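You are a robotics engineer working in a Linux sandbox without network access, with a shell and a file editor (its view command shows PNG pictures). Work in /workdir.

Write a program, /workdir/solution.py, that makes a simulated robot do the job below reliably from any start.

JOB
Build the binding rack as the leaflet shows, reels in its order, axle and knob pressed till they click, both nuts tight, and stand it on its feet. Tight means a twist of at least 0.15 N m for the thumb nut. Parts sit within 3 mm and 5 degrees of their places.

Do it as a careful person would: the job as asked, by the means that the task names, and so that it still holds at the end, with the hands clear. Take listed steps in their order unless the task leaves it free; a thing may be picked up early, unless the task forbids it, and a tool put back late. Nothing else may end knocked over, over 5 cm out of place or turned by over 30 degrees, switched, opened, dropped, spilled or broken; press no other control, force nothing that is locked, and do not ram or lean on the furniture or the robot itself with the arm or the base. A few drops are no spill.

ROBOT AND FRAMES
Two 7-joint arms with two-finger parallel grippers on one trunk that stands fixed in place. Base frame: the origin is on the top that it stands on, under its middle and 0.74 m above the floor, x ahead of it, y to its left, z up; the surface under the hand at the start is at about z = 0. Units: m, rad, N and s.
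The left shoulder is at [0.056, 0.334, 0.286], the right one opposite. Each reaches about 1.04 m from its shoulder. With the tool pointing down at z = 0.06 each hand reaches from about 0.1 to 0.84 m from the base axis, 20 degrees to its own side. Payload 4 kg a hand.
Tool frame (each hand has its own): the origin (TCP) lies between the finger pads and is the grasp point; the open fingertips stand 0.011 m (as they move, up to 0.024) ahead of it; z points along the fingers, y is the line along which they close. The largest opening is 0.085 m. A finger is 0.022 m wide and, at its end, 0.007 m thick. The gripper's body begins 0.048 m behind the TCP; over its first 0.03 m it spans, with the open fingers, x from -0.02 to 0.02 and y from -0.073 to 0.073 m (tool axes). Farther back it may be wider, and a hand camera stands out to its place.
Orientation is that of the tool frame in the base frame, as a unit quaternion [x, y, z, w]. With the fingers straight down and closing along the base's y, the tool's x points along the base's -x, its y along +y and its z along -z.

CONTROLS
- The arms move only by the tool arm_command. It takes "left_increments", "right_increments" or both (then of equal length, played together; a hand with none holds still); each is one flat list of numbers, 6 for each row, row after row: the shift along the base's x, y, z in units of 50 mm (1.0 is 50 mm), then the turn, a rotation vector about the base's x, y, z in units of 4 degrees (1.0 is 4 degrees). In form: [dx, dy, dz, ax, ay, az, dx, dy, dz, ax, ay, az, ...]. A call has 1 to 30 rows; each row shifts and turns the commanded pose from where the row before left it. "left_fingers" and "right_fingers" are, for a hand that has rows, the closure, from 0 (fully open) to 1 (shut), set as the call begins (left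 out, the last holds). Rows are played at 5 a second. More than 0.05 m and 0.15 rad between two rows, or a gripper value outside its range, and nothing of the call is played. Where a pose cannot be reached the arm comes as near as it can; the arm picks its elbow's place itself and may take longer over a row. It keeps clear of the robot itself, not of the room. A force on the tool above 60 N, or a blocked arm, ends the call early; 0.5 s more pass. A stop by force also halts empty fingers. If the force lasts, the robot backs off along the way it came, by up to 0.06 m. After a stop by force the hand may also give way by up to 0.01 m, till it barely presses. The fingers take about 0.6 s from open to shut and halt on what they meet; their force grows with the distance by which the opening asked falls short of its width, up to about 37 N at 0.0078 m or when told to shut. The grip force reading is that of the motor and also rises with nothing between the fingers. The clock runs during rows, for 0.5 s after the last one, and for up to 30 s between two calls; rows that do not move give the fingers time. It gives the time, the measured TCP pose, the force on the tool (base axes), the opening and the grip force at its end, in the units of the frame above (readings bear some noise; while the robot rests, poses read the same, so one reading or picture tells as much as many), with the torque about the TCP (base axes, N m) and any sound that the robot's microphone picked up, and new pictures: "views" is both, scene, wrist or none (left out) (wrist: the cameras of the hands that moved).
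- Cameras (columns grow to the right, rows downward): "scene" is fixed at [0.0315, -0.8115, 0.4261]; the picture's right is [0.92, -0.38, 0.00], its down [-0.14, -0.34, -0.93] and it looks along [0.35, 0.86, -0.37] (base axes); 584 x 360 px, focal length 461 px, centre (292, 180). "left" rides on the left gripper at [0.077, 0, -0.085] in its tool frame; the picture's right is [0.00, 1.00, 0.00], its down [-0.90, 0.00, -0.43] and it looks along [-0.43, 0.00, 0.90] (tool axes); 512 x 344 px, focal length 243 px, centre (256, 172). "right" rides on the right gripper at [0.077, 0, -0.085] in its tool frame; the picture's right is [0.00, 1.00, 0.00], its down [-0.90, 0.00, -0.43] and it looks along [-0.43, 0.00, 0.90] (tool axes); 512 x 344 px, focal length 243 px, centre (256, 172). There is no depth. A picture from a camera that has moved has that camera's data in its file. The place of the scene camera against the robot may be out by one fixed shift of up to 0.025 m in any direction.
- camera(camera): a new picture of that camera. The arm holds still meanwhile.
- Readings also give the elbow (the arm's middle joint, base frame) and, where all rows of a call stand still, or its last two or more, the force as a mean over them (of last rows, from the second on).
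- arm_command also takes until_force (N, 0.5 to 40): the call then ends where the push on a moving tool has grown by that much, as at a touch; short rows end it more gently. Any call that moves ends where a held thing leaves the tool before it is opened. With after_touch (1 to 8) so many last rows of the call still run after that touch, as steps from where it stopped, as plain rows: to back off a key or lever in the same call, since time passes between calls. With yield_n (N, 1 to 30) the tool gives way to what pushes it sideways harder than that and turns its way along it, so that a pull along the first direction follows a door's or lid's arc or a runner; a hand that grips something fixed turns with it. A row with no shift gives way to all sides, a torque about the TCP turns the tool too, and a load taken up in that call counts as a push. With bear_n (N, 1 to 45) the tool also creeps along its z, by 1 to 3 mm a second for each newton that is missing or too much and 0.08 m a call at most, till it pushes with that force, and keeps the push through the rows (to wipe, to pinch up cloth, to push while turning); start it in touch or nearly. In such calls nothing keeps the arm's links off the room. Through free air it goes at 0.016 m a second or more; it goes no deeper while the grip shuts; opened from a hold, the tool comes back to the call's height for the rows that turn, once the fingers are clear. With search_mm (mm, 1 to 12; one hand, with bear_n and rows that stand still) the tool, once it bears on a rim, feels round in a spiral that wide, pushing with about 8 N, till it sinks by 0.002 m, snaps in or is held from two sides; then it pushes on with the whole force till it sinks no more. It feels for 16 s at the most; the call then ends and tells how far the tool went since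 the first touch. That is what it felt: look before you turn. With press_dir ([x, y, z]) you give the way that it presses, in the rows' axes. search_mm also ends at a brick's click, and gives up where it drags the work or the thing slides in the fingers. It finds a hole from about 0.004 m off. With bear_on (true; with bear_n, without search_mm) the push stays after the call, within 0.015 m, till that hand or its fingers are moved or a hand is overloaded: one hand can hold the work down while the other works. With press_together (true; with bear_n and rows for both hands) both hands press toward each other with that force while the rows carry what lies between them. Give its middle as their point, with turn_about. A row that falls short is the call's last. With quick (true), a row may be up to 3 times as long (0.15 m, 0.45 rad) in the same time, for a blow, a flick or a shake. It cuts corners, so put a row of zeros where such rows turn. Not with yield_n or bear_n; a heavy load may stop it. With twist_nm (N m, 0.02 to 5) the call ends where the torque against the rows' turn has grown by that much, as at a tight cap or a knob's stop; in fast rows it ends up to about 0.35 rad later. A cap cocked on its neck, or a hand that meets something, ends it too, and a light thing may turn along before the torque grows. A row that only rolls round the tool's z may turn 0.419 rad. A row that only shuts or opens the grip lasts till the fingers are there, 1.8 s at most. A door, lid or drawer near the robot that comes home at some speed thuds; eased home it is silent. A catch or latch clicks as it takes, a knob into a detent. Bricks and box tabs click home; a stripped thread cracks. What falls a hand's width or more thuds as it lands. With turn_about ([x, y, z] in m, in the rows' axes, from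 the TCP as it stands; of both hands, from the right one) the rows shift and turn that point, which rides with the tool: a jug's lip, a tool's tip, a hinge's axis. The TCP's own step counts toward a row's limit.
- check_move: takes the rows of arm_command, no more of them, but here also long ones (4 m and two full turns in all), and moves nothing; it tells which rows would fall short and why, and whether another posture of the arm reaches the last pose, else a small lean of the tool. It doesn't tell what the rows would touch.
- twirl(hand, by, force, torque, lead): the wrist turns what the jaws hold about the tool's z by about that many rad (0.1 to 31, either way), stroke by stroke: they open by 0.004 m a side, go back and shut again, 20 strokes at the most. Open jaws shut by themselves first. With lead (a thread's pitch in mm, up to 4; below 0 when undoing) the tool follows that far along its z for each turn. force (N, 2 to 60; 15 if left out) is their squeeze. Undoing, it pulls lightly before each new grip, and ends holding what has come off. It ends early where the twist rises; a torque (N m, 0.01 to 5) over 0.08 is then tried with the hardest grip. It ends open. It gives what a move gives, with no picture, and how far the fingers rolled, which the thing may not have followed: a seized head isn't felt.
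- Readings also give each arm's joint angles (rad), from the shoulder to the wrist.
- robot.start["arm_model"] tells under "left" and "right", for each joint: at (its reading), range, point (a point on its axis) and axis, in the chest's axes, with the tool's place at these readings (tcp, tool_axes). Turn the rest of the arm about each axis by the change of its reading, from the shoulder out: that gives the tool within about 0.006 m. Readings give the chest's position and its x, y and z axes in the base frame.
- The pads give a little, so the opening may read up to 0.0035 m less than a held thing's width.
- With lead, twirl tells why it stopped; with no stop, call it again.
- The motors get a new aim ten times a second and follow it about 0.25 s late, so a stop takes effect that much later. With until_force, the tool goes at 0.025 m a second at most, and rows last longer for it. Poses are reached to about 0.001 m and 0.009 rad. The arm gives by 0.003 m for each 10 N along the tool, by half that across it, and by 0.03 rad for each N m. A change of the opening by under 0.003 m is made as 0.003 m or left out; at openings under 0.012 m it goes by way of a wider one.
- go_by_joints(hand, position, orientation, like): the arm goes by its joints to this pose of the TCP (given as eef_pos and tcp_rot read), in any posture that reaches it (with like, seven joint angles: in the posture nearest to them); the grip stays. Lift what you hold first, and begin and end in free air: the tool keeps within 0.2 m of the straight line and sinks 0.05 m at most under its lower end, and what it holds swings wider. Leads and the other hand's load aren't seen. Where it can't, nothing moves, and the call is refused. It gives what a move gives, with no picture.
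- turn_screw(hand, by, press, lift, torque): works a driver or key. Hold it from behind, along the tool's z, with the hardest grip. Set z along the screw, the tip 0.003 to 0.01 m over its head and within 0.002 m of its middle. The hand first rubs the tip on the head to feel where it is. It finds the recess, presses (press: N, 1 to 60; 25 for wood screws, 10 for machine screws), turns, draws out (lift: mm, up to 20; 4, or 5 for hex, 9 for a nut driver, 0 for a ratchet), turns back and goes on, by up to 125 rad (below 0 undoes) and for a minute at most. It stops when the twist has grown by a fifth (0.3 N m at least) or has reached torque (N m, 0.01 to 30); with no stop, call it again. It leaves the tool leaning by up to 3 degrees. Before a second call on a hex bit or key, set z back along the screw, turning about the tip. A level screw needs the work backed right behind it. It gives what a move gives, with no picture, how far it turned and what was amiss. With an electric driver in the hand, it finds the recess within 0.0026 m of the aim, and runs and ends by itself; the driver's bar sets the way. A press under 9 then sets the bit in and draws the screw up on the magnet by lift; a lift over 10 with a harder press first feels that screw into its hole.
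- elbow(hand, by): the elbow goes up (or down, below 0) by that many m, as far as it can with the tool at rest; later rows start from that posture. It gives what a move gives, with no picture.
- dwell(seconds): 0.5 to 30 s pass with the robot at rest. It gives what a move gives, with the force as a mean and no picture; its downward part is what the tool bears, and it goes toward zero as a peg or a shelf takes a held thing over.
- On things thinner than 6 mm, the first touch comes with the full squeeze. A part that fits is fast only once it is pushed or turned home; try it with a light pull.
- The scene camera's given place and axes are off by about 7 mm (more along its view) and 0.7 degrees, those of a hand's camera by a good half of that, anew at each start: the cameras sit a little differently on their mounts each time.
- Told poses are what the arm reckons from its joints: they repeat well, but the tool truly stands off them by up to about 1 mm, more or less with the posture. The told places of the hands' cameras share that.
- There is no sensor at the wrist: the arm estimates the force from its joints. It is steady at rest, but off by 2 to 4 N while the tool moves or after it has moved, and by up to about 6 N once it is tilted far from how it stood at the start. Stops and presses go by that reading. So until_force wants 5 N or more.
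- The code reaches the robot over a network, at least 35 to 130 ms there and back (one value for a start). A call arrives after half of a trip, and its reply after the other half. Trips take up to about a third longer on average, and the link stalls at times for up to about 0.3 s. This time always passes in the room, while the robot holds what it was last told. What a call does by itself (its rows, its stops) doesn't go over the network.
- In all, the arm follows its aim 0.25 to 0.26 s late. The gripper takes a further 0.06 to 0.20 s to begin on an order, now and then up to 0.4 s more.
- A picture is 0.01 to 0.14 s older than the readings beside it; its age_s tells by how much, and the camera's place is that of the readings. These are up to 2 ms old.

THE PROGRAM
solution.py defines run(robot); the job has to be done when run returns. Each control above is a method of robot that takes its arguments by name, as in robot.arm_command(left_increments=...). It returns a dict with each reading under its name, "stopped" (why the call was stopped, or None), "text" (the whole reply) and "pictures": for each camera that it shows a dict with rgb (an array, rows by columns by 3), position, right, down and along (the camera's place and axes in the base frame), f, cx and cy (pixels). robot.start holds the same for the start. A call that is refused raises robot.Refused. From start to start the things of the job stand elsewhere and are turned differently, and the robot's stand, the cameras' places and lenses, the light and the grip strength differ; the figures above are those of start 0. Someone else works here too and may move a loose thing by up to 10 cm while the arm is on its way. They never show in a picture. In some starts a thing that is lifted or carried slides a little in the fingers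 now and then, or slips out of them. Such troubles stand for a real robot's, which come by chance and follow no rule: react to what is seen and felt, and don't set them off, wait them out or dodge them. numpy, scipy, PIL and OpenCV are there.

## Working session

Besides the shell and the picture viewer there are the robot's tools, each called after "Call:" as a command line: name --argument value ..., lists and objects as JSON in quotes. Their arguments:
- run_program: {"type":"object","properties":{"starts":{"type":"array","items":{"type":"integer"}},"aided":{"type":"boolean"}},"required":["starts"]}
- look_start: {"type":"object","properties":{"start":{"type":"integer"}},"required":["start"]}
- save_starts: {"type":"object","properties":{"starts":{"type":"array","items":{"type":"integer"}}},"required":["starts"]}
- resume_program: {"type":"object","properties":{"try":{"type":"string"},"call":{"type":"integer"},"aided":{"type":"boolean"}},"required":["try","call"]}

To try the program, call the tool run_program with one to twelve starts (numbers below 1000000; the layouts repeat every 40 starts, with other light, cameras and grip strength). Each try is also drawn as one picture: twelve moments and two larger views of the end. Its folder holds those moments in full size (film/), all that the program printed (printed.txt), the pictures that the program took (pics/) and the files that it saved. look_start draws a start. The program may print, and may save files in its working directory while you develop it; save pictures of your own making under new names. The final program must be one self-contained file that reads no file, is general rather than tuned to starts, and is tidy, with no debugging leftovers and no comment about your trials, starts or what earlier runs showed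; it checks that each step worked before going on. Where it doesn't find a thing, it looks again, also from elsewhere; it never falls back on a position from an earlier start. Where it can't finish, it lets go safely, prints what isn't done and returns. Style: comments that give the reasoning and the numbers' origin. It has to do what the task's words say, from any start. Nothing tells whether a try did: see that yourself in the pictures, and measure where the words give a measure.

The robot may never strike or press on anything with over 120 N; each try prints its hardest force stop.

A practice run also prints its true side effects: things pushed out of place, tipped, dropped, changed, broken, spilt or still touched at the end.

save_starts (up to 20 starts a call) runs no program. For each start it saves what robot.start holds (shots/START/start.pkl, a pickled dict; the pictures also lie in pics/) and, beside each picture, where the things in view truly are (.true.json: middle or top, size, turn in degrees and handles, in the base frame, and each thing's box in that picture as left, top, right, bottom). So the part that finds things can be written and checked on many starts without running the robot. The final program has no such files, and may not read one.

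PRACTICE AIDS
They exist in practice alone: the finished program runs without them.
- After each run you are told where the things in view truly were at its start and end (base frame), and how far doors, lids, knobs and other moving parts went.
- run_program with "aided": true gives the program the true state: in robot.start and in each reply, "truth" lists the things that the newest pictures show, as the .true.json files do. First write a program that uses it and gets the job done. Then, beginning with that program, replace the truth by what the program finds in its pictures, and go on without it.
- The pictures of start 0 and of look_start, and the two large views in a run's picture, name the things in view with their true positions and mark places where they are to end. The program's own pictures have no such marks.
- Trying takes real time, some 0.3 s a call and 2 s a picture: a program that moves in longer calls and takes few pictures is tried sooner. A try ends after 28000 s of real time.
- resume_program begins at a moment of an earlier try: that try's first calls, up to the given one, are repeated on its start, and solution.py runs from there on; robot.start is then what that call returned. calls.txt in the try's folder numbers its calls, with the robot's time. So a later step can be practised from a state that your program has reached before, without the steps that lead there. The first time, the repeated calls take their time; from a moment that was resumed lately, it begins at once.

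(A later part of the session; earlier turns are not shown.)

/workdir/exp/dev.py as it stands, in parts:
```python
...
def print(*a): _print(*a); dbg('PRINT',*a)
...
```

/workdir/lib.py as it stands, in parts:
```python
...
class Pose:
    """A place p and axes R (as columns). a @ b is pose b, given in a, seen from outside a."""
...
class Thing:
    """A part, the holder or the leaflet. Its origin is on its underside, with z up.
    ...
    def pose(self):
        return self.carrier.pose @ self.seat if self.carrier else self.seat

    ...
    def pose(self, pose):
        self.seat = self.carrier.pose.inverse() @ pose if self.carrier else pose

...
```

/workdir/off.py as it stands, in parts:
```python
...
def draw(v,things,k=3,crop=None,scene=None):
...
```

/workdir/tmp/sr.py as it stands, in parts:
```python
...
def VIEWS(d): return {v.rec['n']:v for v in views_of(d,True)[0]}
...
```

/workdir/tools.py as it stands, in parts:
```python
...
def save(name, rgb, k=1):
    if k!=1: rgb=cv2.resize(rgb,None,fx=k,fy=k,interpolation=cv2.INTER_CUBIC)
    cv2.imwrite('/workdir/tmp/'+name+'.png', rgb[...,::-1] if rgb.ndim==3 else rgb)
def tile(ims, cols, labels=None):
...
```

View /workdir/tmp/a.png

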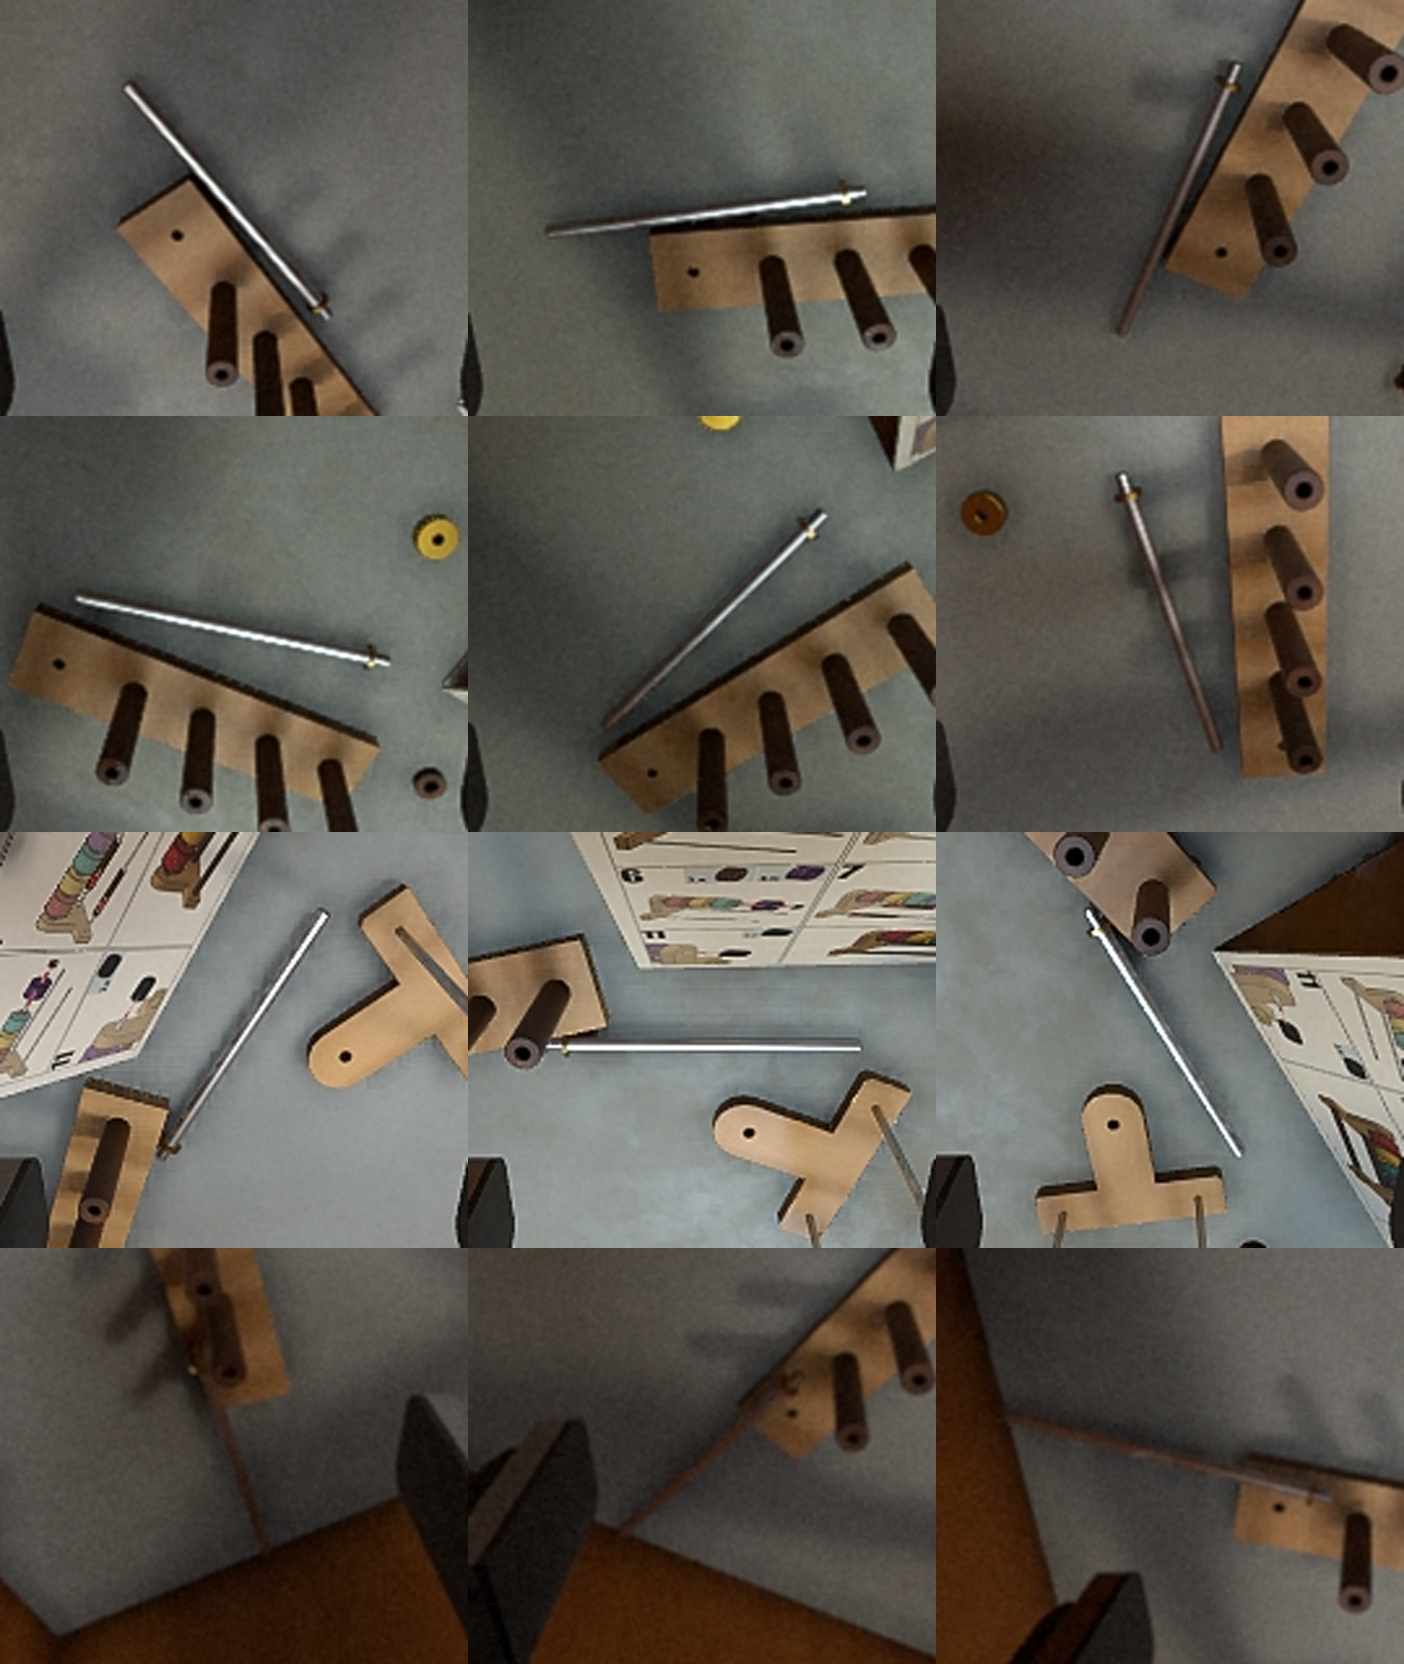

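View /workdir/tmp/b.png

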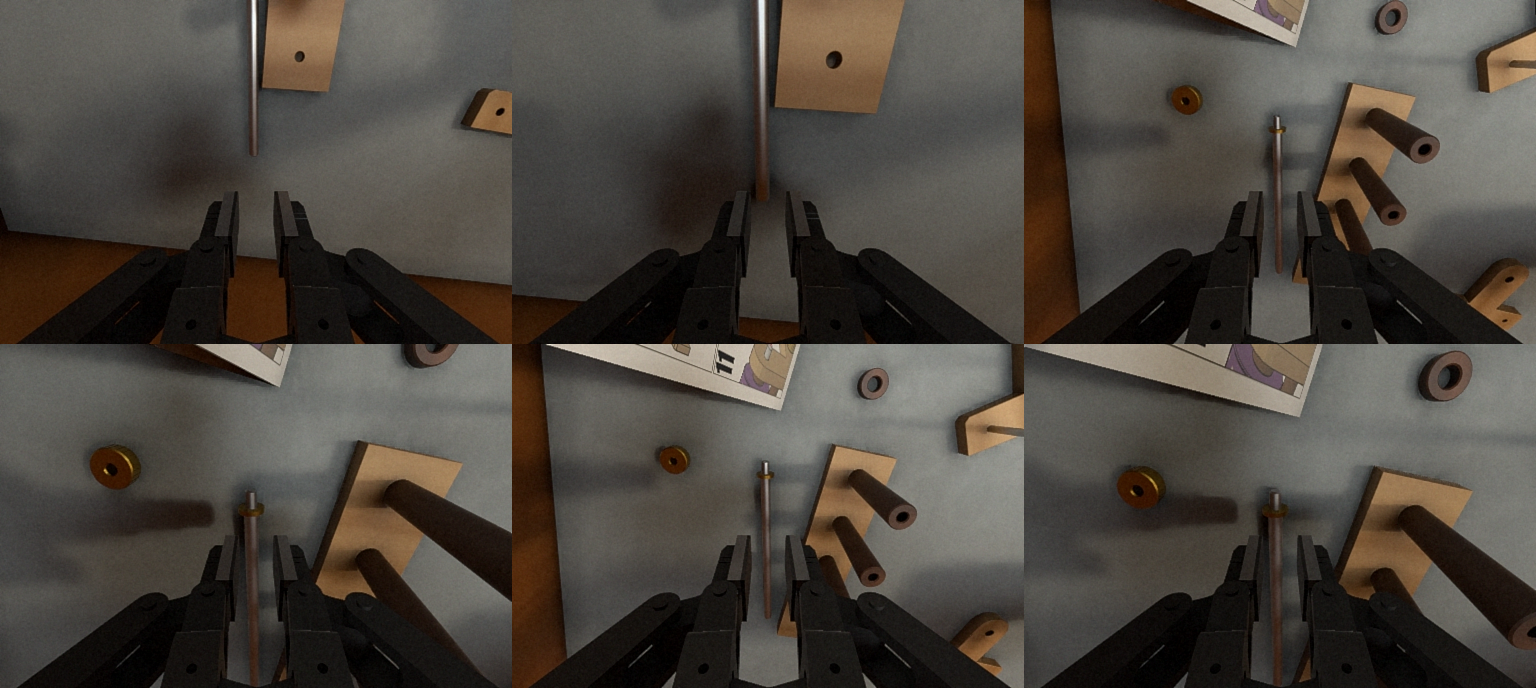

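```bash
cd /workdir && sed -n '/#### drop/,$p' runs/029_start17/dev.txt | grep -v "OFF.*\(reel \[\|spacer\|nut\)" | cut -c1-190 | awk '/find ->/{n++} n>=1' | grep -v "go_by.*w 0.085" | head -215
```

```text
    find -> [ 0.3787 -0.2116  0.0208] tilt 83 ASKEW None est-true [-0.3  3.4  2.8] tilt 97 cpu 4
== rescue axle [ 0.3787 -0.2116  0.0208] 0
  72 t144 r154 arm_c r 1 {'right_fingers': 0.79} [ 0.4881 -0.1877  0.3169] F [-0.4  1.9 -0.3] w 0.0176  
  73 t147 r156 go_by r   [ 0.4027 -0.1098  0.1851] F [-0.8 -0.1 -0.2] w 0.0176 dq 0.03 
== take axle [ 0.3542 -0.3144  0.0077] right lean 18 side 77 cost 0.73
    measure v75 axle True 116/0.81 116/0.57 116/0.58 moved [ 1.5 -2.3 -0. ] turn [-0.   0.  -0.2] est-true [1.1 1.1 2.8] tilt 97
  76 t150 r158 arm_c r 7  [ 0.4009 -0.1279  0.0998] F [ 0.6 -0.3  0.7] w 0.0176  
    measure v78 axle True 116/0.53 113/0.60 110/0.48 moved [ 0.   0.8 -0. ] turn [-0.   0.  -0.4] est-true [1.2 1.9 2.8] tilt 97
  79 t152 r159 arm_c r 4  [ 0.4016 -0.1266  0.0674] F [ 1.4  0.5 -0.9] w 0.0176  
  80 t154 r161 arm_c r 6 {'until_force': 10.0} [ 0.4019 -0.1272  0.0558] F [ 1.4  0.7 -1. ] w 0.0176  
  81 t155 r162 arm_c r 3  [ 0.4018 -0.1274  0.0547] F [ 1.2  0.8 -1.2] w 0.0176  
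  83 t157 r163 arm_c r 1 {'right_fingers': 1.0} [ 0.4018 -0.1275  0.0547] F [ 1.   1.2 -0.5] w 0.0172  
PRINT Mishap: the fingers did not close on the axle
  84 t159 r165 arm_c r 6  [ 0.4012 -0.1266  0.1004] F [ 0.4 -0.9 -2.8] w 0.0172  
  85 t161 r167 arm_c r 7  [ 0.4035 -0.1102  0.1855] F [ 0.6  0.1 -0.9] w 0.0172  
== find axle [ 0.3546 -0.3156  0.0077] 0
  86 t162 r168 arm_c r 15  [ 0.4033 -0.1107  0.2096] F [-0.7  1.6 -1.4] w 0.0  ['heard: thud', 'stopped in row 4 (right hand): the held thing left the tool; the commanded pose is now the mea
  87 t163 r169 arm_c r 1 {'right_fingers': 0.0} [ 0.4033 -0.1107  0.2092] F [ 0.   1.5 -1.1] w 0.0853  
PRINT Mishap: the right arm found no way back
== find axle [ 0.3546 -0.3156  0.0077] 0
  88 t170 r183 arm_c r 15  [ 0.4032 -0.1106  0.2907] F [ 1.3  0.1 -2. ] w 0.0853  
    OFF v91 reel axle [0.455, -0.079, 0.007] tilt 91 nearest axle [ -75. -134.   14.]  lost
    OFF v94 reel axle [0.455, -0.079, 0.007] tilt 91 nearest axle [ -75. -134.   14.]  lost
    OFF v97 reel axle [0.455, -0.079, 0.007] tilt 91 nearest axle [ -75. -134.   14.]  lost
    sightings v91 3 size 0.34 0.73 [ 0.453 -0.077  0.007] t90 | 0.47 [ 0.46  -0.087  0.107] t0 cpu 2
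    OFF v100 reel axle [0.455, -0.079, 0.007] tilt 91 nearest axle [ -75. -134.   14.]  lost
    OFF v103 reel axle [0.455, -0.079, 0.007] tilt 91 nearest axle [ -75. -134.   14.]  lost
    OFF v106 reel axle [0.455, -0.079, 0.007] tilt 91 nearest axle [ -75. -134.   14.]  lost
    sightings v100 3 size 0.34 0.76 [ 0.452 -0.078  0.007] t90 | 0.65 [ 0.453 -0.06   0.007] t90 | 0.51 [ 0.546 -0.027  0.007] t90 cpu 2
    find -> [ 0.4522 -0.0779  0.007 ] tilt 90  None est-true [-2.8  1.1  0. ] tilt 91 cpu 4
## ckpt 106 step 0
== make_room ['axle', 'frame']
== rescue axle [ 0.4522 -0.0779  0.007 ] 1
  107 t199 r208 arm_c r 1 {'right_fingers': 0.79} [0.5053 0.0127 0.3012] F [0.5 0.7 0.3] w 0.0181  
  108 t202 r210 go_by r   [ 0.4523 -0.0782  0.1589] F [ 1.2  1.5 -0.2] w 0.0181 dq 0.04 
== take axle [0.4533 0.0286 0.007 ] right lean 0 side 89 cost 0.59
    measure v110 axle True 115/0.64 109/0.61 111/0.59 moved [-0.9  0.1 -0. ] turn [ 0.  -0.  -0.6] est-true [-3.6  1.2  0. ] tilt 91
  111 t205 r212 arm_c r 7  [ 0.4511 -0.0778  0.0741] F [-0.2  0.   1. ] w 0.0181  
    measure v113 axle True 101/0.60 91/0.47 99/0.87 moved [ 4.2 -0.7 -0. ] turn [-0.   0.   0.2] est-true [0.6 0.5 0. ] tilt 91
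  114 t207 r214 arm_c r 4  [ 0.4553 -0.0791  0.0402] F [0.3 0.6 0.2] w 0.0181  
  115 t209 r215 arm_c r 5 {'until_force': 10.0} [ 0.456  -0.0784  0.029 ] F [-1.  -0.1  1.8] w 0.0181  
  116 t210 r216 arm_c r 3  [ 0.4551 -0.0776  0.0291] F [-0.5 -0.1  0.7] w 0.0181  
  118 t212 r217 arm_c r 2  [ 0.4559 -0.0793  0.0281] F [-0.8  1.1  0.6] w 0.0181  
  120 t213 r218 arm_c r 2  [ 0.4552 -0.0779  0.0284] F [0.1 0.3 1.3] w 0.0181  
  122 t215 r220 arm_c r 1 {'right_fingers': 1.0} [ 0.4551 -0.078   0.0286] F [-0.5  0.   1.4] w 0.0099  
  123 t217 r222 arm_c r 6  [ 0.4553 -0.0783  0.0741] F [-0.3  0.3 -1.7] w 0.0099  
  124 t219 r224 arm_c r 7  [ 0.4528 -0.0778  0.159 ] F [-1.2  0.  -4. ] w 0.0099  
== put_down right axle
  125 t226 r242 go_by r   [ 0.2802 -0.0001  0.0703] F [ 0.5  1.1 -0.8] w 0.0099 dq 0.03 
## ckpt 125 lower 0
== bring right axle None [0.1878 0.0532 0.011 ] [ 0.9 -0.5  0. ]
  126 t227 r243 go_by r   [0.2805 0.     0.0702] F [ 0.2  0.6 -0.9] w 0.0099 dq 0.03 
    measure_hold v128 axle None 61/0.98 61/0.95 61/0.95 62/0.97 62/0.97 62/0.97 62/0.95 61/0.93 61/0.90 64/0.88 64/0.86 64/0.84 62/1.00 62/1.00 62/1.00 moved [-0.2 -0.5 -0.1] turn [0.  0.2 0
  129 t230 r246 arm_c r 3  [0.2789 0.0004 0.0507] F [ 0.7 -0.5  0.4] w 0.0099  
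  130 t231 r247 arm_c r 5 {'until_force': 7.0} [0.279  0.0003 0.0375] F [ 1.  -0.7  0.5] w 0.0099  
  131 t232 r248 arm_c r 3  [0.2799 0.     0.0386] F [ 0.4  0.3 -0.6] w 0.0099  
  133 t234 r250 arm_c r 2  [0.2794 0.0013 0.038 ] F [ 1.   0.1 -0.6] w 0.0099  
  135 t236 r252 arm_c r 2  [0.2796 0.0003 0.0374] F [ 1.   0.6 -0.6] w 0.0099  
  137 t238 r253 arm_c r 2  [0.2794 0.0004 0.0379] F [ 2.1  0.7 -0.8] w 0.0099  
  138 t239 r254 arm_c r 10 {'until_force': 7.0} [0.2793 0.0004 0.028 ] F [ 1.   0.5 -1.4] w 0.0097  ["stopped in row 5 (right hand): the force on the tool changed by as much as was asked; th
    lower -> axle off seat [-0.2 -0.2 -4.9] cpu 0
  139 t240 r255 arm_c r 1 {'right_fingers': 0.72} [0.2793 0.0005 0.028 ] F [ 1.3  0.4 -0.8] w 0.0237  
  140 t242 r256 arm_c r 4  [0.2796 0.0001 0.051 ] F [ 0.9 -0.3 -1.4] w 0.0237  
  141 t243 r257 arm_c r 3  [0.2801 0.     0.071 ] F [ 1.6 -0.8 -2.7] w 0.0237  
== find axle [0.1878 0.0532 0.011 ] 0
  142 t246 r258 arm_c r 15  [ 0.2801 -0.0002  0.2906] F [ 0.5  0.4 -2.5] w 0.0237  
  143 t248 r259 arm_c r 1 {'right_fingers': 0.0} [0.2795 0.0004 0.2898] F [ 0.7  0.3 -1.3] w 0.0853  
    sightings v146 3 size 0.34 0.72 [0.279 0.001 0.007] t90 | 0.45 [0.446 0.087 0.019] t87 A cpu 2
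  154 t273 r277 arm_c l 1 {'left_fingers': 0.0} [0.3099 0.3301 0.4498] F [ 1.4  0.2 -0.5] w 0.0848  
  155 t278 r279 go_by l   [0.3688 0.0527 0.3011] F [ 1.   1.6 -1.5] w 0.0848 dq 0.04 
  158 t282 r281 go_by l   [ 0.369  -0.0515  0.3008] F [ 0.2  2.3 -1.1] w 0.0848 dq 0.04 
  161 t290 r286 go_by l   [0.175  0.0006 0.3012] F [ 0.7  1.3 -0.5] w 0.0848 dq 0.06 
    sightings v157 3 size 0.34 0.77 [0.279 0.    0.007] t90 cpu 2
    find -> [0.2786 0.0003 0.007 ] tilt 90  None est-true [-1.4 -0.7  0. ] tilt 91 cpu 4
    rescue -> True cpu 9
    make_room -> cpu 11
  164 t299 r298 go_by l   [0.3096 0.3304 0.4502] F [ 1.3  1.5 -0.7] w 0.0848 dq 0.09 
  165 t300 r298 arm_c r 1 {'right_fingers': 0.72} [ 0.2371 -0.5066  0.45  ] F [ 0.7 -0.5 -1.7] w 0.0239  
  166 t305 r301 go_by r   [ 0.4653 -0.2002  0.2957] F [-0.1 -0.5 -1.2] w 0.0239 dq 0.03 
  167 t308 r302 go_by r   [ 0.3228 -0.0253  0.1593] F [ 1.2 -0.8  0.4] w 0.0239 dq 0.00 
== take axle [0.1867 0.0541 0.007 ] right lean 48 side 150 cost 0.78
    measure v169 axle True 97/0.82 97/0.13 97/0.13 moved [-1.  -0.6 -0. ] turn [-0.  -0.  -0.1] est-true [-2.4 -1.2  0. ] tilt 91
  170 t311 r304 arm_c r 7  [ 0.2938 -0.0093  0.0746] F [-0.5 -0.8 -0.1] w 0.0239  
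    measure v172 axle True 79/0.47 79/0.47 81/0.59 moved [ 1.9  1.5 -0. ] turn [-0.  -0.   0.6] est-true [-0.4  0.2  0. ] tilt 91
  173 t313 r306 arm_c r 4  [ 0.2951 -0.0086  0.0412] F [ 0.3 -0.7  0.4] w 0.0239  
  174 t314 r307 arm_c r 5 {'until_force': 10.0} [ 0.2951 -0.0075  0.0294] F [0.1 0.1 1.2] w 0.0239  
  175 t316 r307 arm_c r 3  [ 0.2959 -0.0079  0.0294] F [0.1 0.  0.9] w 0.0239  
  177 t317 r308 arm_c r 1 {'right_fingers': 1.0} [ 0.2955 -0.0077  0.0294] F [0.4 0.2 0.2] w 0.0097  
  178 t319 r310 arm_c r 6  [ 0.2958 -0.0082  0.0746] F [ 0.2 -0.1 -2.1] w 0.0097  
  179 t321 r311 arm_c r 7  [ 0.3232 -0.025   0.1598] F [-0.4  0.  -2.4] w 0.0097  
## ckpt 179 lower 0
== bring right axle frame [ 0.3878 -0.1107  0.002 ] [0. 0. 1.]
  180 t323 r313 go_by r   [ 0.3021 -0.0549  0.1134] F [-0.2  0.9 -1.9] w 0.0097 dq 0.01 
  181 t325 r315 go_by r   [ 0.325  -0.0696  0.1431] F [-0.8  0.4 -2.3] w 0.0097 dq 0.01 
  182 t328 r317 go_by r   [ 0.3199 -0.022   0.1764] F [-1.6  0.6 -2.4] w 0.0097 dq 0.02 
    measure_hold v184 axle None 35/0.83 35/0.83 35/0.83 35/0.83 35/0.83 35/0.83 35/0.54 35/0.57 35/0.57 35/0.37 35/0.43 35/0.37 35/0.83 35/0.83 35/0.83 moved [ 0.1  0.2 -0.1] turn [ 0.2 -0. 
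    measure v184 frame True 89/0.98 89/0.98 89/0.98 moved [-0.2  0.1 -0. ] turn [ 0.  -0.   0.1] est-true [-0.8 -0.2  0.5] tilt 0 dyaw -0.0
  185 t330 r321 arm_c r 7  [ 0.3741 -0.0928  0.1569] F [-2.   2.3  0. ] w 0.0097  
  186 t332 r322 arm_c r 5 {'until_force': 7.0} [ 0.3733 -0.0932  0.144 ] F [-0.5  1.3  0.1] w 0.0097  
  187 t333 r323 arm_c r 3  [ 0.3746 -0.0926  0.144 ] F [-1.4  1.3 -0.1] w 0.0097  
  189 t335 r324 arm_c r 2  [ 0.3733 -0.0931  0.1437] F [-0.5  1.2 -0.5] w 0.0097  
  191 t337 r326 arm_c r 8 {'until_force': 7.0} [ 0.3736 -0.0932  0.1383] F [-0.6  0.4  1.3] w 0.0097  ["stopped in row 4 (right hand): the force on the tool changed by as much as was asked; 
== feel_in SHORT axle [ 0.3879 -0.111   0.0136] True
  192 t339 r328 arm_c r 6  [ 0.3738 -0.094   0.1382] F [-0.9  0.5  6.4] w 0.0097  
  193 t341 r330 arm_c r 6  [ 0.373  -0.0925  0.1381] F [-1.2  0.9  6.2] w 0.0097  
  194 t343 r331 arm_c r 6  [ 0.375  -0.0944  0.138 ] F [-0.3  1.5  4.6] w 0.0097  
  195 t344 r333 arm_c r 6  [ 0.3748 -0.0922  0.1381] F [-0.3  1.9  5.2] w 0.0097  
  196 t346 r335 arm_c r 6  [ 0.3725 -0.0938  0.1381] F [-0.4  1.6  6. ] w 0.0097  
  197 t348 r336 arm_c r 6  [ 0.3719 -0.0919  0.138 ] F [-0.6  1.2  6.3] w 0.0097  
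  198 t350 r338 arm_c r 6  [ 0.3736 -0.0916  0.1379] F [0.  1.7 6. ] w 0.0097  
  199 t352 r339 arm_c r 6  [ 0.375  -0.0931  0.138 ] F [-0.7  2.1  4.4] w 0.0097  
  200 t353 r341 arm_c r 6  [ 0.3728 -0.0955  0.1377] F [0.4 1.9 5.1] w 0.0097  
  201 t355 r343 arm_c r 6  [ 0.3725 -0.0907  0.1378] F [1.3 2.1 5.4] w 0.0097  
  202 t357 r344 arm_c r 6  [ 0.3747 -0.0958  0.1377] F [0.6 1.8 5.4] w 0.0097  
  203 t359 r346 arm_c r 6  [ 0.375  -0.0943  0.1377] F [-0.2  1.3  5.2] w 0.0097  
  204 t360 r348 arm_c r 6  [ 0.3718 -0.0937  0.1378] F [-1.1  2.   6.9] w 0.0097  
  205 t362 r349 arm_c r 6  [ 0.3736 -0.0945  0.1378] F [-1.   1.6  8.1] w 0.0097  
  206 t364 r351 arm_c r 6  [ 0.3761 -0.0954  0.1376] F [0.2 1.1 7.1] w 0.0097  
  207 t366 r352 arm_c r 6  [ 0.3722 -0.0918  0.1376] F [0.2 1.5 5.2] w 0.0097  
  208 t368 r354 arm_c r 6  [ 0.3742 -0.0932  0.1377] F [-1.   1.1  6. ] w 0.0097  
  209 t370 r356 arm_c r 6  [ 0.3707 -0.0929  0.1374] F [0.6 0.7 7. ] w 0.0097  
  210 t371 r357 arm_c r 6  [ 0.372  -0.0907  0.1375] F [-1.3  1.4  4.1] w 0.0097  
  211 t373 r359 arm_c r 6  [ 0.3761 -0.0938  0.1375] F [-1.   0.7  4.1] w 0.0097  
  212 t375 r360 arm_c r 6  [ 0.3745 -0.0965  0.1372] F [-1.4  0.5  6.1] w 0.0097  
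  213 t377 r362 arm_c r 6  [ 0.37   -0.0911  0.1371] F [-0.7  1.1  5.5] w 0.0097  
  214 t378 r363 arm_c r 6  [ 0.3719 -0.0949  0.1372] F [-0.5  0.5  4.5] w 0.0097  
  215 t380 r365 arm_c r 6  [ 0.372  -0.0921  0.1373] F [-0.7  1.3  4.2] w 0.0097  
    feel_in -> False [ 0.3868 -0.1104  0.0127] cpu 0
PRINT Mishap: the axle does not come to rest in its place
  216 t382 r366 arm_c r 4  [ 0.3724 -0.0923  0.1557] F [-0.8  1.6 -2.2] w 0.0097  
  217 t384 r368 arm_c r 7  [ 0.3197 -0.0223  0.176 ] F [ 1.2  0.2 -1.3] w 0.0097  
## ckpt 217 step 0
## ckpt 217 lower 0
== bring right axle frame [ 0.3876 -0.1106  0.002 ] [0. 0. 1.]
  218 t384 r369 go_by r   [ 0.3195 -0.0218  0.1769] F [ 1.3  0.3 -2. ] w 0.0097 dq 0.02 
    measure_hold v220 axle None 35/0.46 35/0.49 35/0.97 35/0.46 35/0.49 35/0.97 35/0.97 35/0.97 35/0.97 35/0.51 35/0.97 35/0.54 35/0.46 35/0.57 35/0.97 moved [-1.6  1.  -2.1] turn [ 1.8  2. 
    measure v220 frame True 88/0.98 88/0.99 88/0.99 moved [-0.1  0.4 -0. ] turn [ 0.  -0.   0.1] est-true [-0.9  0.2  0.5] tilt 0 dyaw 0.1
  221 t386 r371 go_by r   [ 0.3179 -0.0199  0.1774] F [-0.4 -0.1 -1.4] w 0.0097 dq 0.01 
    measure_hold v223 axle None 35/0.83 35/0.83 35/0.83 35/0.83 35/0.83 35/0.83 35/0.54 35/0.54 35/0.83 35/0.37 35/0.54 35/0.57 35/0.89 35/0.89 35/0.89 moved [-0.3 -0.  -0.1] turn [ 0.1  0.3
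    measure v223 frame True 88/0.97 88/0.95 88/0.95 moved [-0.2  0.1 -0. ] turn [ 0.  -0.  -0.1] est-true [-1.1  0.2  0.5] tilt 0 dyaw 0.0
  224 t389 r375 arm_c r 7  [ 0.3741 -0.0932  0.1582] F [-0.6  2.1 -0.5] w 0.0097  
  225 t391 r376 arm_c r 5 {'until_force': 7.0} [ 0.3746 -0.0924  0.145 ] F [ 0.1  2.2 -0.2] w 0.0097  
  226 t392 r377 arm_c r 3  [ 0.3745 -0.0925  0.1449] F [ 0.1  1.7 -0.2] w 0.0097  
  228 t394 r378 arm_c r 2  [ 0.3742 -0.0933  0.1456] F [ 0.1  1.5 -1. ] w 0.0097  
  230 t396 r380 arm_c r 8 {'until_force': 7.0} [ 0.3742 -0.0941  0.1364] F [0.3 1.4 0.1] w 0.0097  ["stopped in row 5 (right hand): the force on the tool changed by as much as was asked; the
== feel_in SHORT axle [ 0.3876 -0.1105  0.0103] True
  231 t398 r382 arm_c r 6  [ 0.375  -0.0954  0.1364] F [-0.1  1.2  5.3] w 0.0097  
  232 t400 r384 arm_c r 6  [ 0.3732 -0.093   0.1362] F [-1.   1.6  5.4] w 0.0097  
  233 t402 r385 arm_c r 6  [ 0.3756 -0.094   0.1366] F [-2.1  2.6  5. ] w 0.0097  
  234 t404 r387 arm_c r 6  [ 0.3732 -0.095   0.1362] F [-0.9  1.1  4.9] w 0.0097  
  235 t405 r389 arm_c r 6  [ 0.3745 -0.0928  0.1362] F [-0.4  0.3  5.3] w 0.0097  
  236 t407 r390 arm_c r 6  [ 0.3764 -0.0952  0.136 ] F [-1.1  0.2  4.7] w 0.0097  
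  237 t409 r392 arm_c r 6  [ 0.3721 -0.0936  0.136 ] F [-0.6 -1.   4.7] w 0.0097  
  238 t411 r393 arm_c r 6  [ 0.3749 -0.096   0.1358] F [ 1.  -1.4  5.4] w 0.0097  
  239 t412 r395 arm_c r 6  [ 0.3729 -0.0917  0.1359] F [-1.  -0.2  4.3] w 0.0097  
  240 t414 r396 arm_c r 6  [ 0.3746 -0.0948  0.1359] F [-0.6  1.6  4.4] w 0.0097  
  241 t416 r398 arm_c r 6  [ 0.3746 -0.0915  0.1358] F [0.7 0.6 3.8] w 0.0097  
  242 t418 r399 arm_c r 6  [ 0.3724 -0.095   0.1356] F [1.2 0.8 3.8] w 0.0097  
  243 t420 r401 arm_c r 6  [ 0.3736 -0.0932  0.1357] F [-0.5  0.1  2.8] w 0.0097  
  244 t421 r402 arm_c r 6  [ 0.376  -0.0968  0.1356] F [-0.5  1.1  2.8] w 0.0097  
  245 t423 r404 arm_c r 6  [ 0.3739 -0.0962  0.1356] F [ 1.9 -0.2  3.3] w 0.0097  
  246 t425 r406 arm_c r 6  [ 0.3735 -0.0918  0.1354] F [0.4 0.3 3.4] w 0.0097  
  247 t427 r407 arm_c r 6  [ 0.3761 -0.0931  0.1354] F [0.2 1.3 3.3] w 0.0097  
  248 t428 r409 arm_c r 6  [ 0.3713 -0.0924  0.1352] F [0.2 0.9 4.1] w 0.0097  
  249 t430 r410 arm_c r 6  [ 0.3739 -0.0948  0.1353] F [-0.2  0.6  3. ] w 0.0097  
  250 t432 r412 arm_c r 6  [ 0.3727 -0.0935  0.1353] F [0.4 2.  3.3] w 0.0097  
  251 t434 r413 arm_c r 6  [ 0.3723 -0.0909  0.1353] F [0.8 1.8 4.3] w 0.0097  
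  252 t436 r415 arm_c r 6  [ 0.3756 -0.0975  0.1353] F [-0.2  0.3  2.4] w 0.0097  
  253 t437 r416 arm_c r 6  [ 0.3772 -0.0967  0.1352] F [0.2 0.  3. ] w 0.0097  
  254 t439 r418 arm_c r 6  [ 0.3759 -0.0937  0.1349] F [-0.4 -0.2  3.4] w 0.0097  
    feel_in -> True [ 0.3886 -0.1103  0.0088] cpu 0
  255 t440 r419 arm_c r 6 {'until_force': 7.0} [ 0.3763 -0.0942  0.1344] F [-0.1  0.9  0.2] w 0.0097  ["stopped in row 3 (right hand): the force on the tool changed by as much as was asked; 
    lower -> axle off seat [ 2.5 -0.9  6.4] cpu 1
  256 t441 r420 arm_c r 2  [ 0.3761 -0.094   0.1344] F [-0.4  0.8  3.1] w 0.0097  
  257 t442 r421 arm_c r 2  [ 0.3763 -0.0943  0.1342] F [0.6 0.  7.7] w 0.0097  
  258 t443 r422 arm_c r 2  [ 0.3764 -0.0947  0.1341] F [ 0.4 -0.8 12.1] w 0.0097  
  259 t444 r423 arm_c r 2  [ 0.3771 -0.0956  0.1337] F [ 0.8 -1.4 15.4] w 0.0097  
  260 t445 r424 arm_c r 2  [ 0.3785 -0.097   0.1333] F [ 1.9 -2.6 19.6] w 0.0097  
  261 t446 r424 arm_c r 2  [ 0.3782 -0.0967  0.1333] F [ 2.3 -3.  22.7] w 0.0097  
  262 t447 r426 arm_c r 2  [ 0.3785 -0.0967  0.1318] F [ 2.6 -3.9 24.2] w 0.0097  
  263 t448 r427 arm_c r 2  [ 0.3784 -0.0969  0.1294] F [ 2.4 -4.4 24.5] w 0.0097  
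  264 t449 r427 arm_c r 2  [ 0.3786 -0.0968  0.1275] F [ 2.2 -4.6 24.6] w 0.0097  
  265 t450 r428 arm_c r 2  [ 0.3787 -0.0969  0.125 ] F [ 2.3 -4.3 24.8] w 0.0097  
  266 t451 r429 arm_c r 2  [ 0.3789 -0.0975  0.123 ] F [ 2.6 -4.8 24.7] w 0.0097  
  267 t452 r430 arm_c r 2  [ 0.379  -0.0972  0.1209] F [ 2.8 -4.4 24.3] w 0.0097  
  268 t453 r431 arm_c r 2  [ 0.3792 -0.0979  0.1188] F [ 3.6 -5.1 24.5] w 0.0097  
  269 t454 r435 arm_c r 2  [ 0.379  -0.0971  0.1176] F [ 3.3 -5.1 24.5] w 0.0097  
  270 t455 r436 arm_c r 2  [ 0.3794 -0.0976  0.1153] F [ 3.6 -5.3 24.5] w 0.0097  
  271 t456 r437 arm_c r 2  [ 0.379  -0.098   0.1134] F [ 3.5 -5.3 24.7] w 0.0097  
  272 t457 r438 arm_c r 2  [ 0.3791 -0.0976  0.1105] F [ 3.6 -5.5 25.8] w 0.0097  
  273 t458 r440 arm_c r 2  [ 0.3793 -0.0973  0.109 ] F [ 3.4 -5.8 25.4] w 0.0097  
  274 t459 r441 arm_c r 2  [ 0.3791 -0.0978  0.107 ] F [ 4.2 -5.6 24.7] w 0.0097  
  275 t460 r442 arm_c r 2  [ 0.3792 -0.0981  0.1051] F [ 3.7 -6.4 24.7] w 0.0097  
  276 t462 r444 arm_c r 5  [ 0.3764 -0.094   0.1052] F [ 0.1  0.3 -1. ] w 0.0097  
  277 t463 r444 arm_c r 1 {'right_fingers': 0.72} [ 0.3764 -0.094   0.1053] F [ 0.1  0.5 -0.4] w 0.0237  
  278 t465 r445 arm_c r 7  [ 0.3764 -0.0943  0.1584] F [ 0.4  1.5 -2.1] w 0.0237  
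  279 t467 r446 arm_c r 7  [ 0.3166 -0.0193  0.1778] F [ 0.1 -1.2 -2. ] w 0.0237  
## ckpt 279 press_home 0
  280 t469 r448 go_by r   [ 0.3531 -0.1057  0.3039] F [ 0.  -0.5 -1.4] w 0.0237 dq 0.01 
  281 t470 r448 go_by r   [ 0.3873 -0.1102  0.2946] F [-0.5  0.4 -1.8] w 0.0237 dq 0.06 
    OFF v283 reel axle [0.442, -0.183, 0.014] tilt 95 nearest axle [-55.  73.  94.]  
    measure v283 frame True 140/0.73 140/0.73 140/0.74 moved [-0.5  1.7 -0. ] turn [0.  0.  0.5] est-true [-0.5 -0.1  0.5] tilt 0 dyaw -0.5
  284 t472 r450 arm_c r 1 {'right_fingers': 1.0} [ 0.3872 -0.1099  0.2945] F [-0.1 -0.3 -1.5] w 0.0  
  285 t474 r451 arm_c r 4  [ 0.3862 -0.109   0.2643] F [1.2 0.  1.1] w 0.0  
  287 t477 r453 arm_c r 11 {'until_force': 7.0} [ 0.3866 -0.1086  0.2319] F [0.4 0.  1.1] w 0.0  
PRINT Mishap: the axle did not click
  288 t478 r454 arm_c r 1 {'right_fingers': 1.0} [ 0.3867 -0.1086  0.2321] F [0.5 0.  1.2] w 0.0  
  289 t480 r455 arm_c r 8  [ 0.3861 -0.1085  0.2948] F [-0.3 -1.  -2.1] w 0.0  
  290 t481 r456 arm_c r 3  [ 0.3875 -0.1102  0.2948] F [-0.5 -0.7 -1. ] w 0.0  
== find axle [ 0.3866 -0.1083  0.002 ] 3
  291 t483 r456 arm_c r 1 {'right_fingers': 0.0} [ 0.3874 -0.1102  0.2948] F [-0.5 -0.9 -0.9] w 0.0848  
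  292 t484 r457 go_by r   [ 0.3865 -0.0044  0.3143] F [-0.2 -0.9 -0.4] w 0.0848 dq 0.03 
    OFF v294 reel axle [0.442, -0.183, 0.014] tilt 95 nearest axle [-55.  75.  94.]  lost
  295 t488 r460 go_by r   [ 0.477  -0.0565  0.3135] F [-1.  -0.3 -0.4] w 0.0848 dq 0.01 
    OFF v297 reel axle [0.442, -0.183, 0.014] tilt 95 nearest axle [-55.  75.  94.]  lost
```

```bash
cd /workdir && cat > tmp/w5.py <<'E'
from sr import *
V=VIEWS('runs/029_start17'); ims=[]
for n in (172,184,220,223):
    v=V[n]; T=[Thing(k,Pose(p,R)) for k,_,p,R,_ in v.rec['things']]; a=[t for t in T if t.kind=='axle'][0]
    print(n,a.middle,a.pose.R[:,2],[x for x in v.rec['truth'] if x['name']=='reel axle'])
    ims.append(draw(v,[a],2))
save('a',tile(ims,2))
E
./py tmp/w5.py; grep -h -A26 "feel_in SHORT axle" runs/02[5-9]*/dev.txt | grep -c "feel_in -> True"; grep -h "lower -> axle" runs/02[5-9]*/dev.txt | wc -l
```

```text
172 [ 0.2776 -0.0002  0.007 ] [ 0.8621 -0.5068 -0.    ] [{'name': 'reel axle', 'centre': [0.28, 0.001, 0.007], 'size': [0.018, 0.018, 0.213], 'yaw': -121.0, 'tilt': 91, 'foot_top_z': [-0.008, 0.022]}]
184 [ 0.3334 -0.0398  0.1581] [ 0.0025 -0.001   1.    ] [{'name': 'reel axle', 'centre': [0.334, -0.04, 0.159], 'size': [0.018, 0.018, 0.213], 'yaw': -97.0, 'tilt': 1, 'foot_top_z': [0.052, 0.265]}]
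220 [ 0.3333 -0.0394  0.1587] [-0.0035  0.0003  1.    ] [{'name': 'reel axle', 'centre': [0.333, -0.039, 0.16], 'size': [0.018, 0.018, 0.213], 'yaw': -97.0, 'tilt': 7, 'foot_top_z': [0.052, 0.267]}]
223 [ 0.3308 -0.0369  0.1581] [ 0.0015 -0.0012  1.    ] [{'name': 'reel axle', 'centre': [0.331, -0.037, 0.161], 'size': [0.018, 0.018, 0.213], 'yaw': -97.0, 'tilt': 4, 'foot_top_z': [0.054, 0.269]}]
8
37
```

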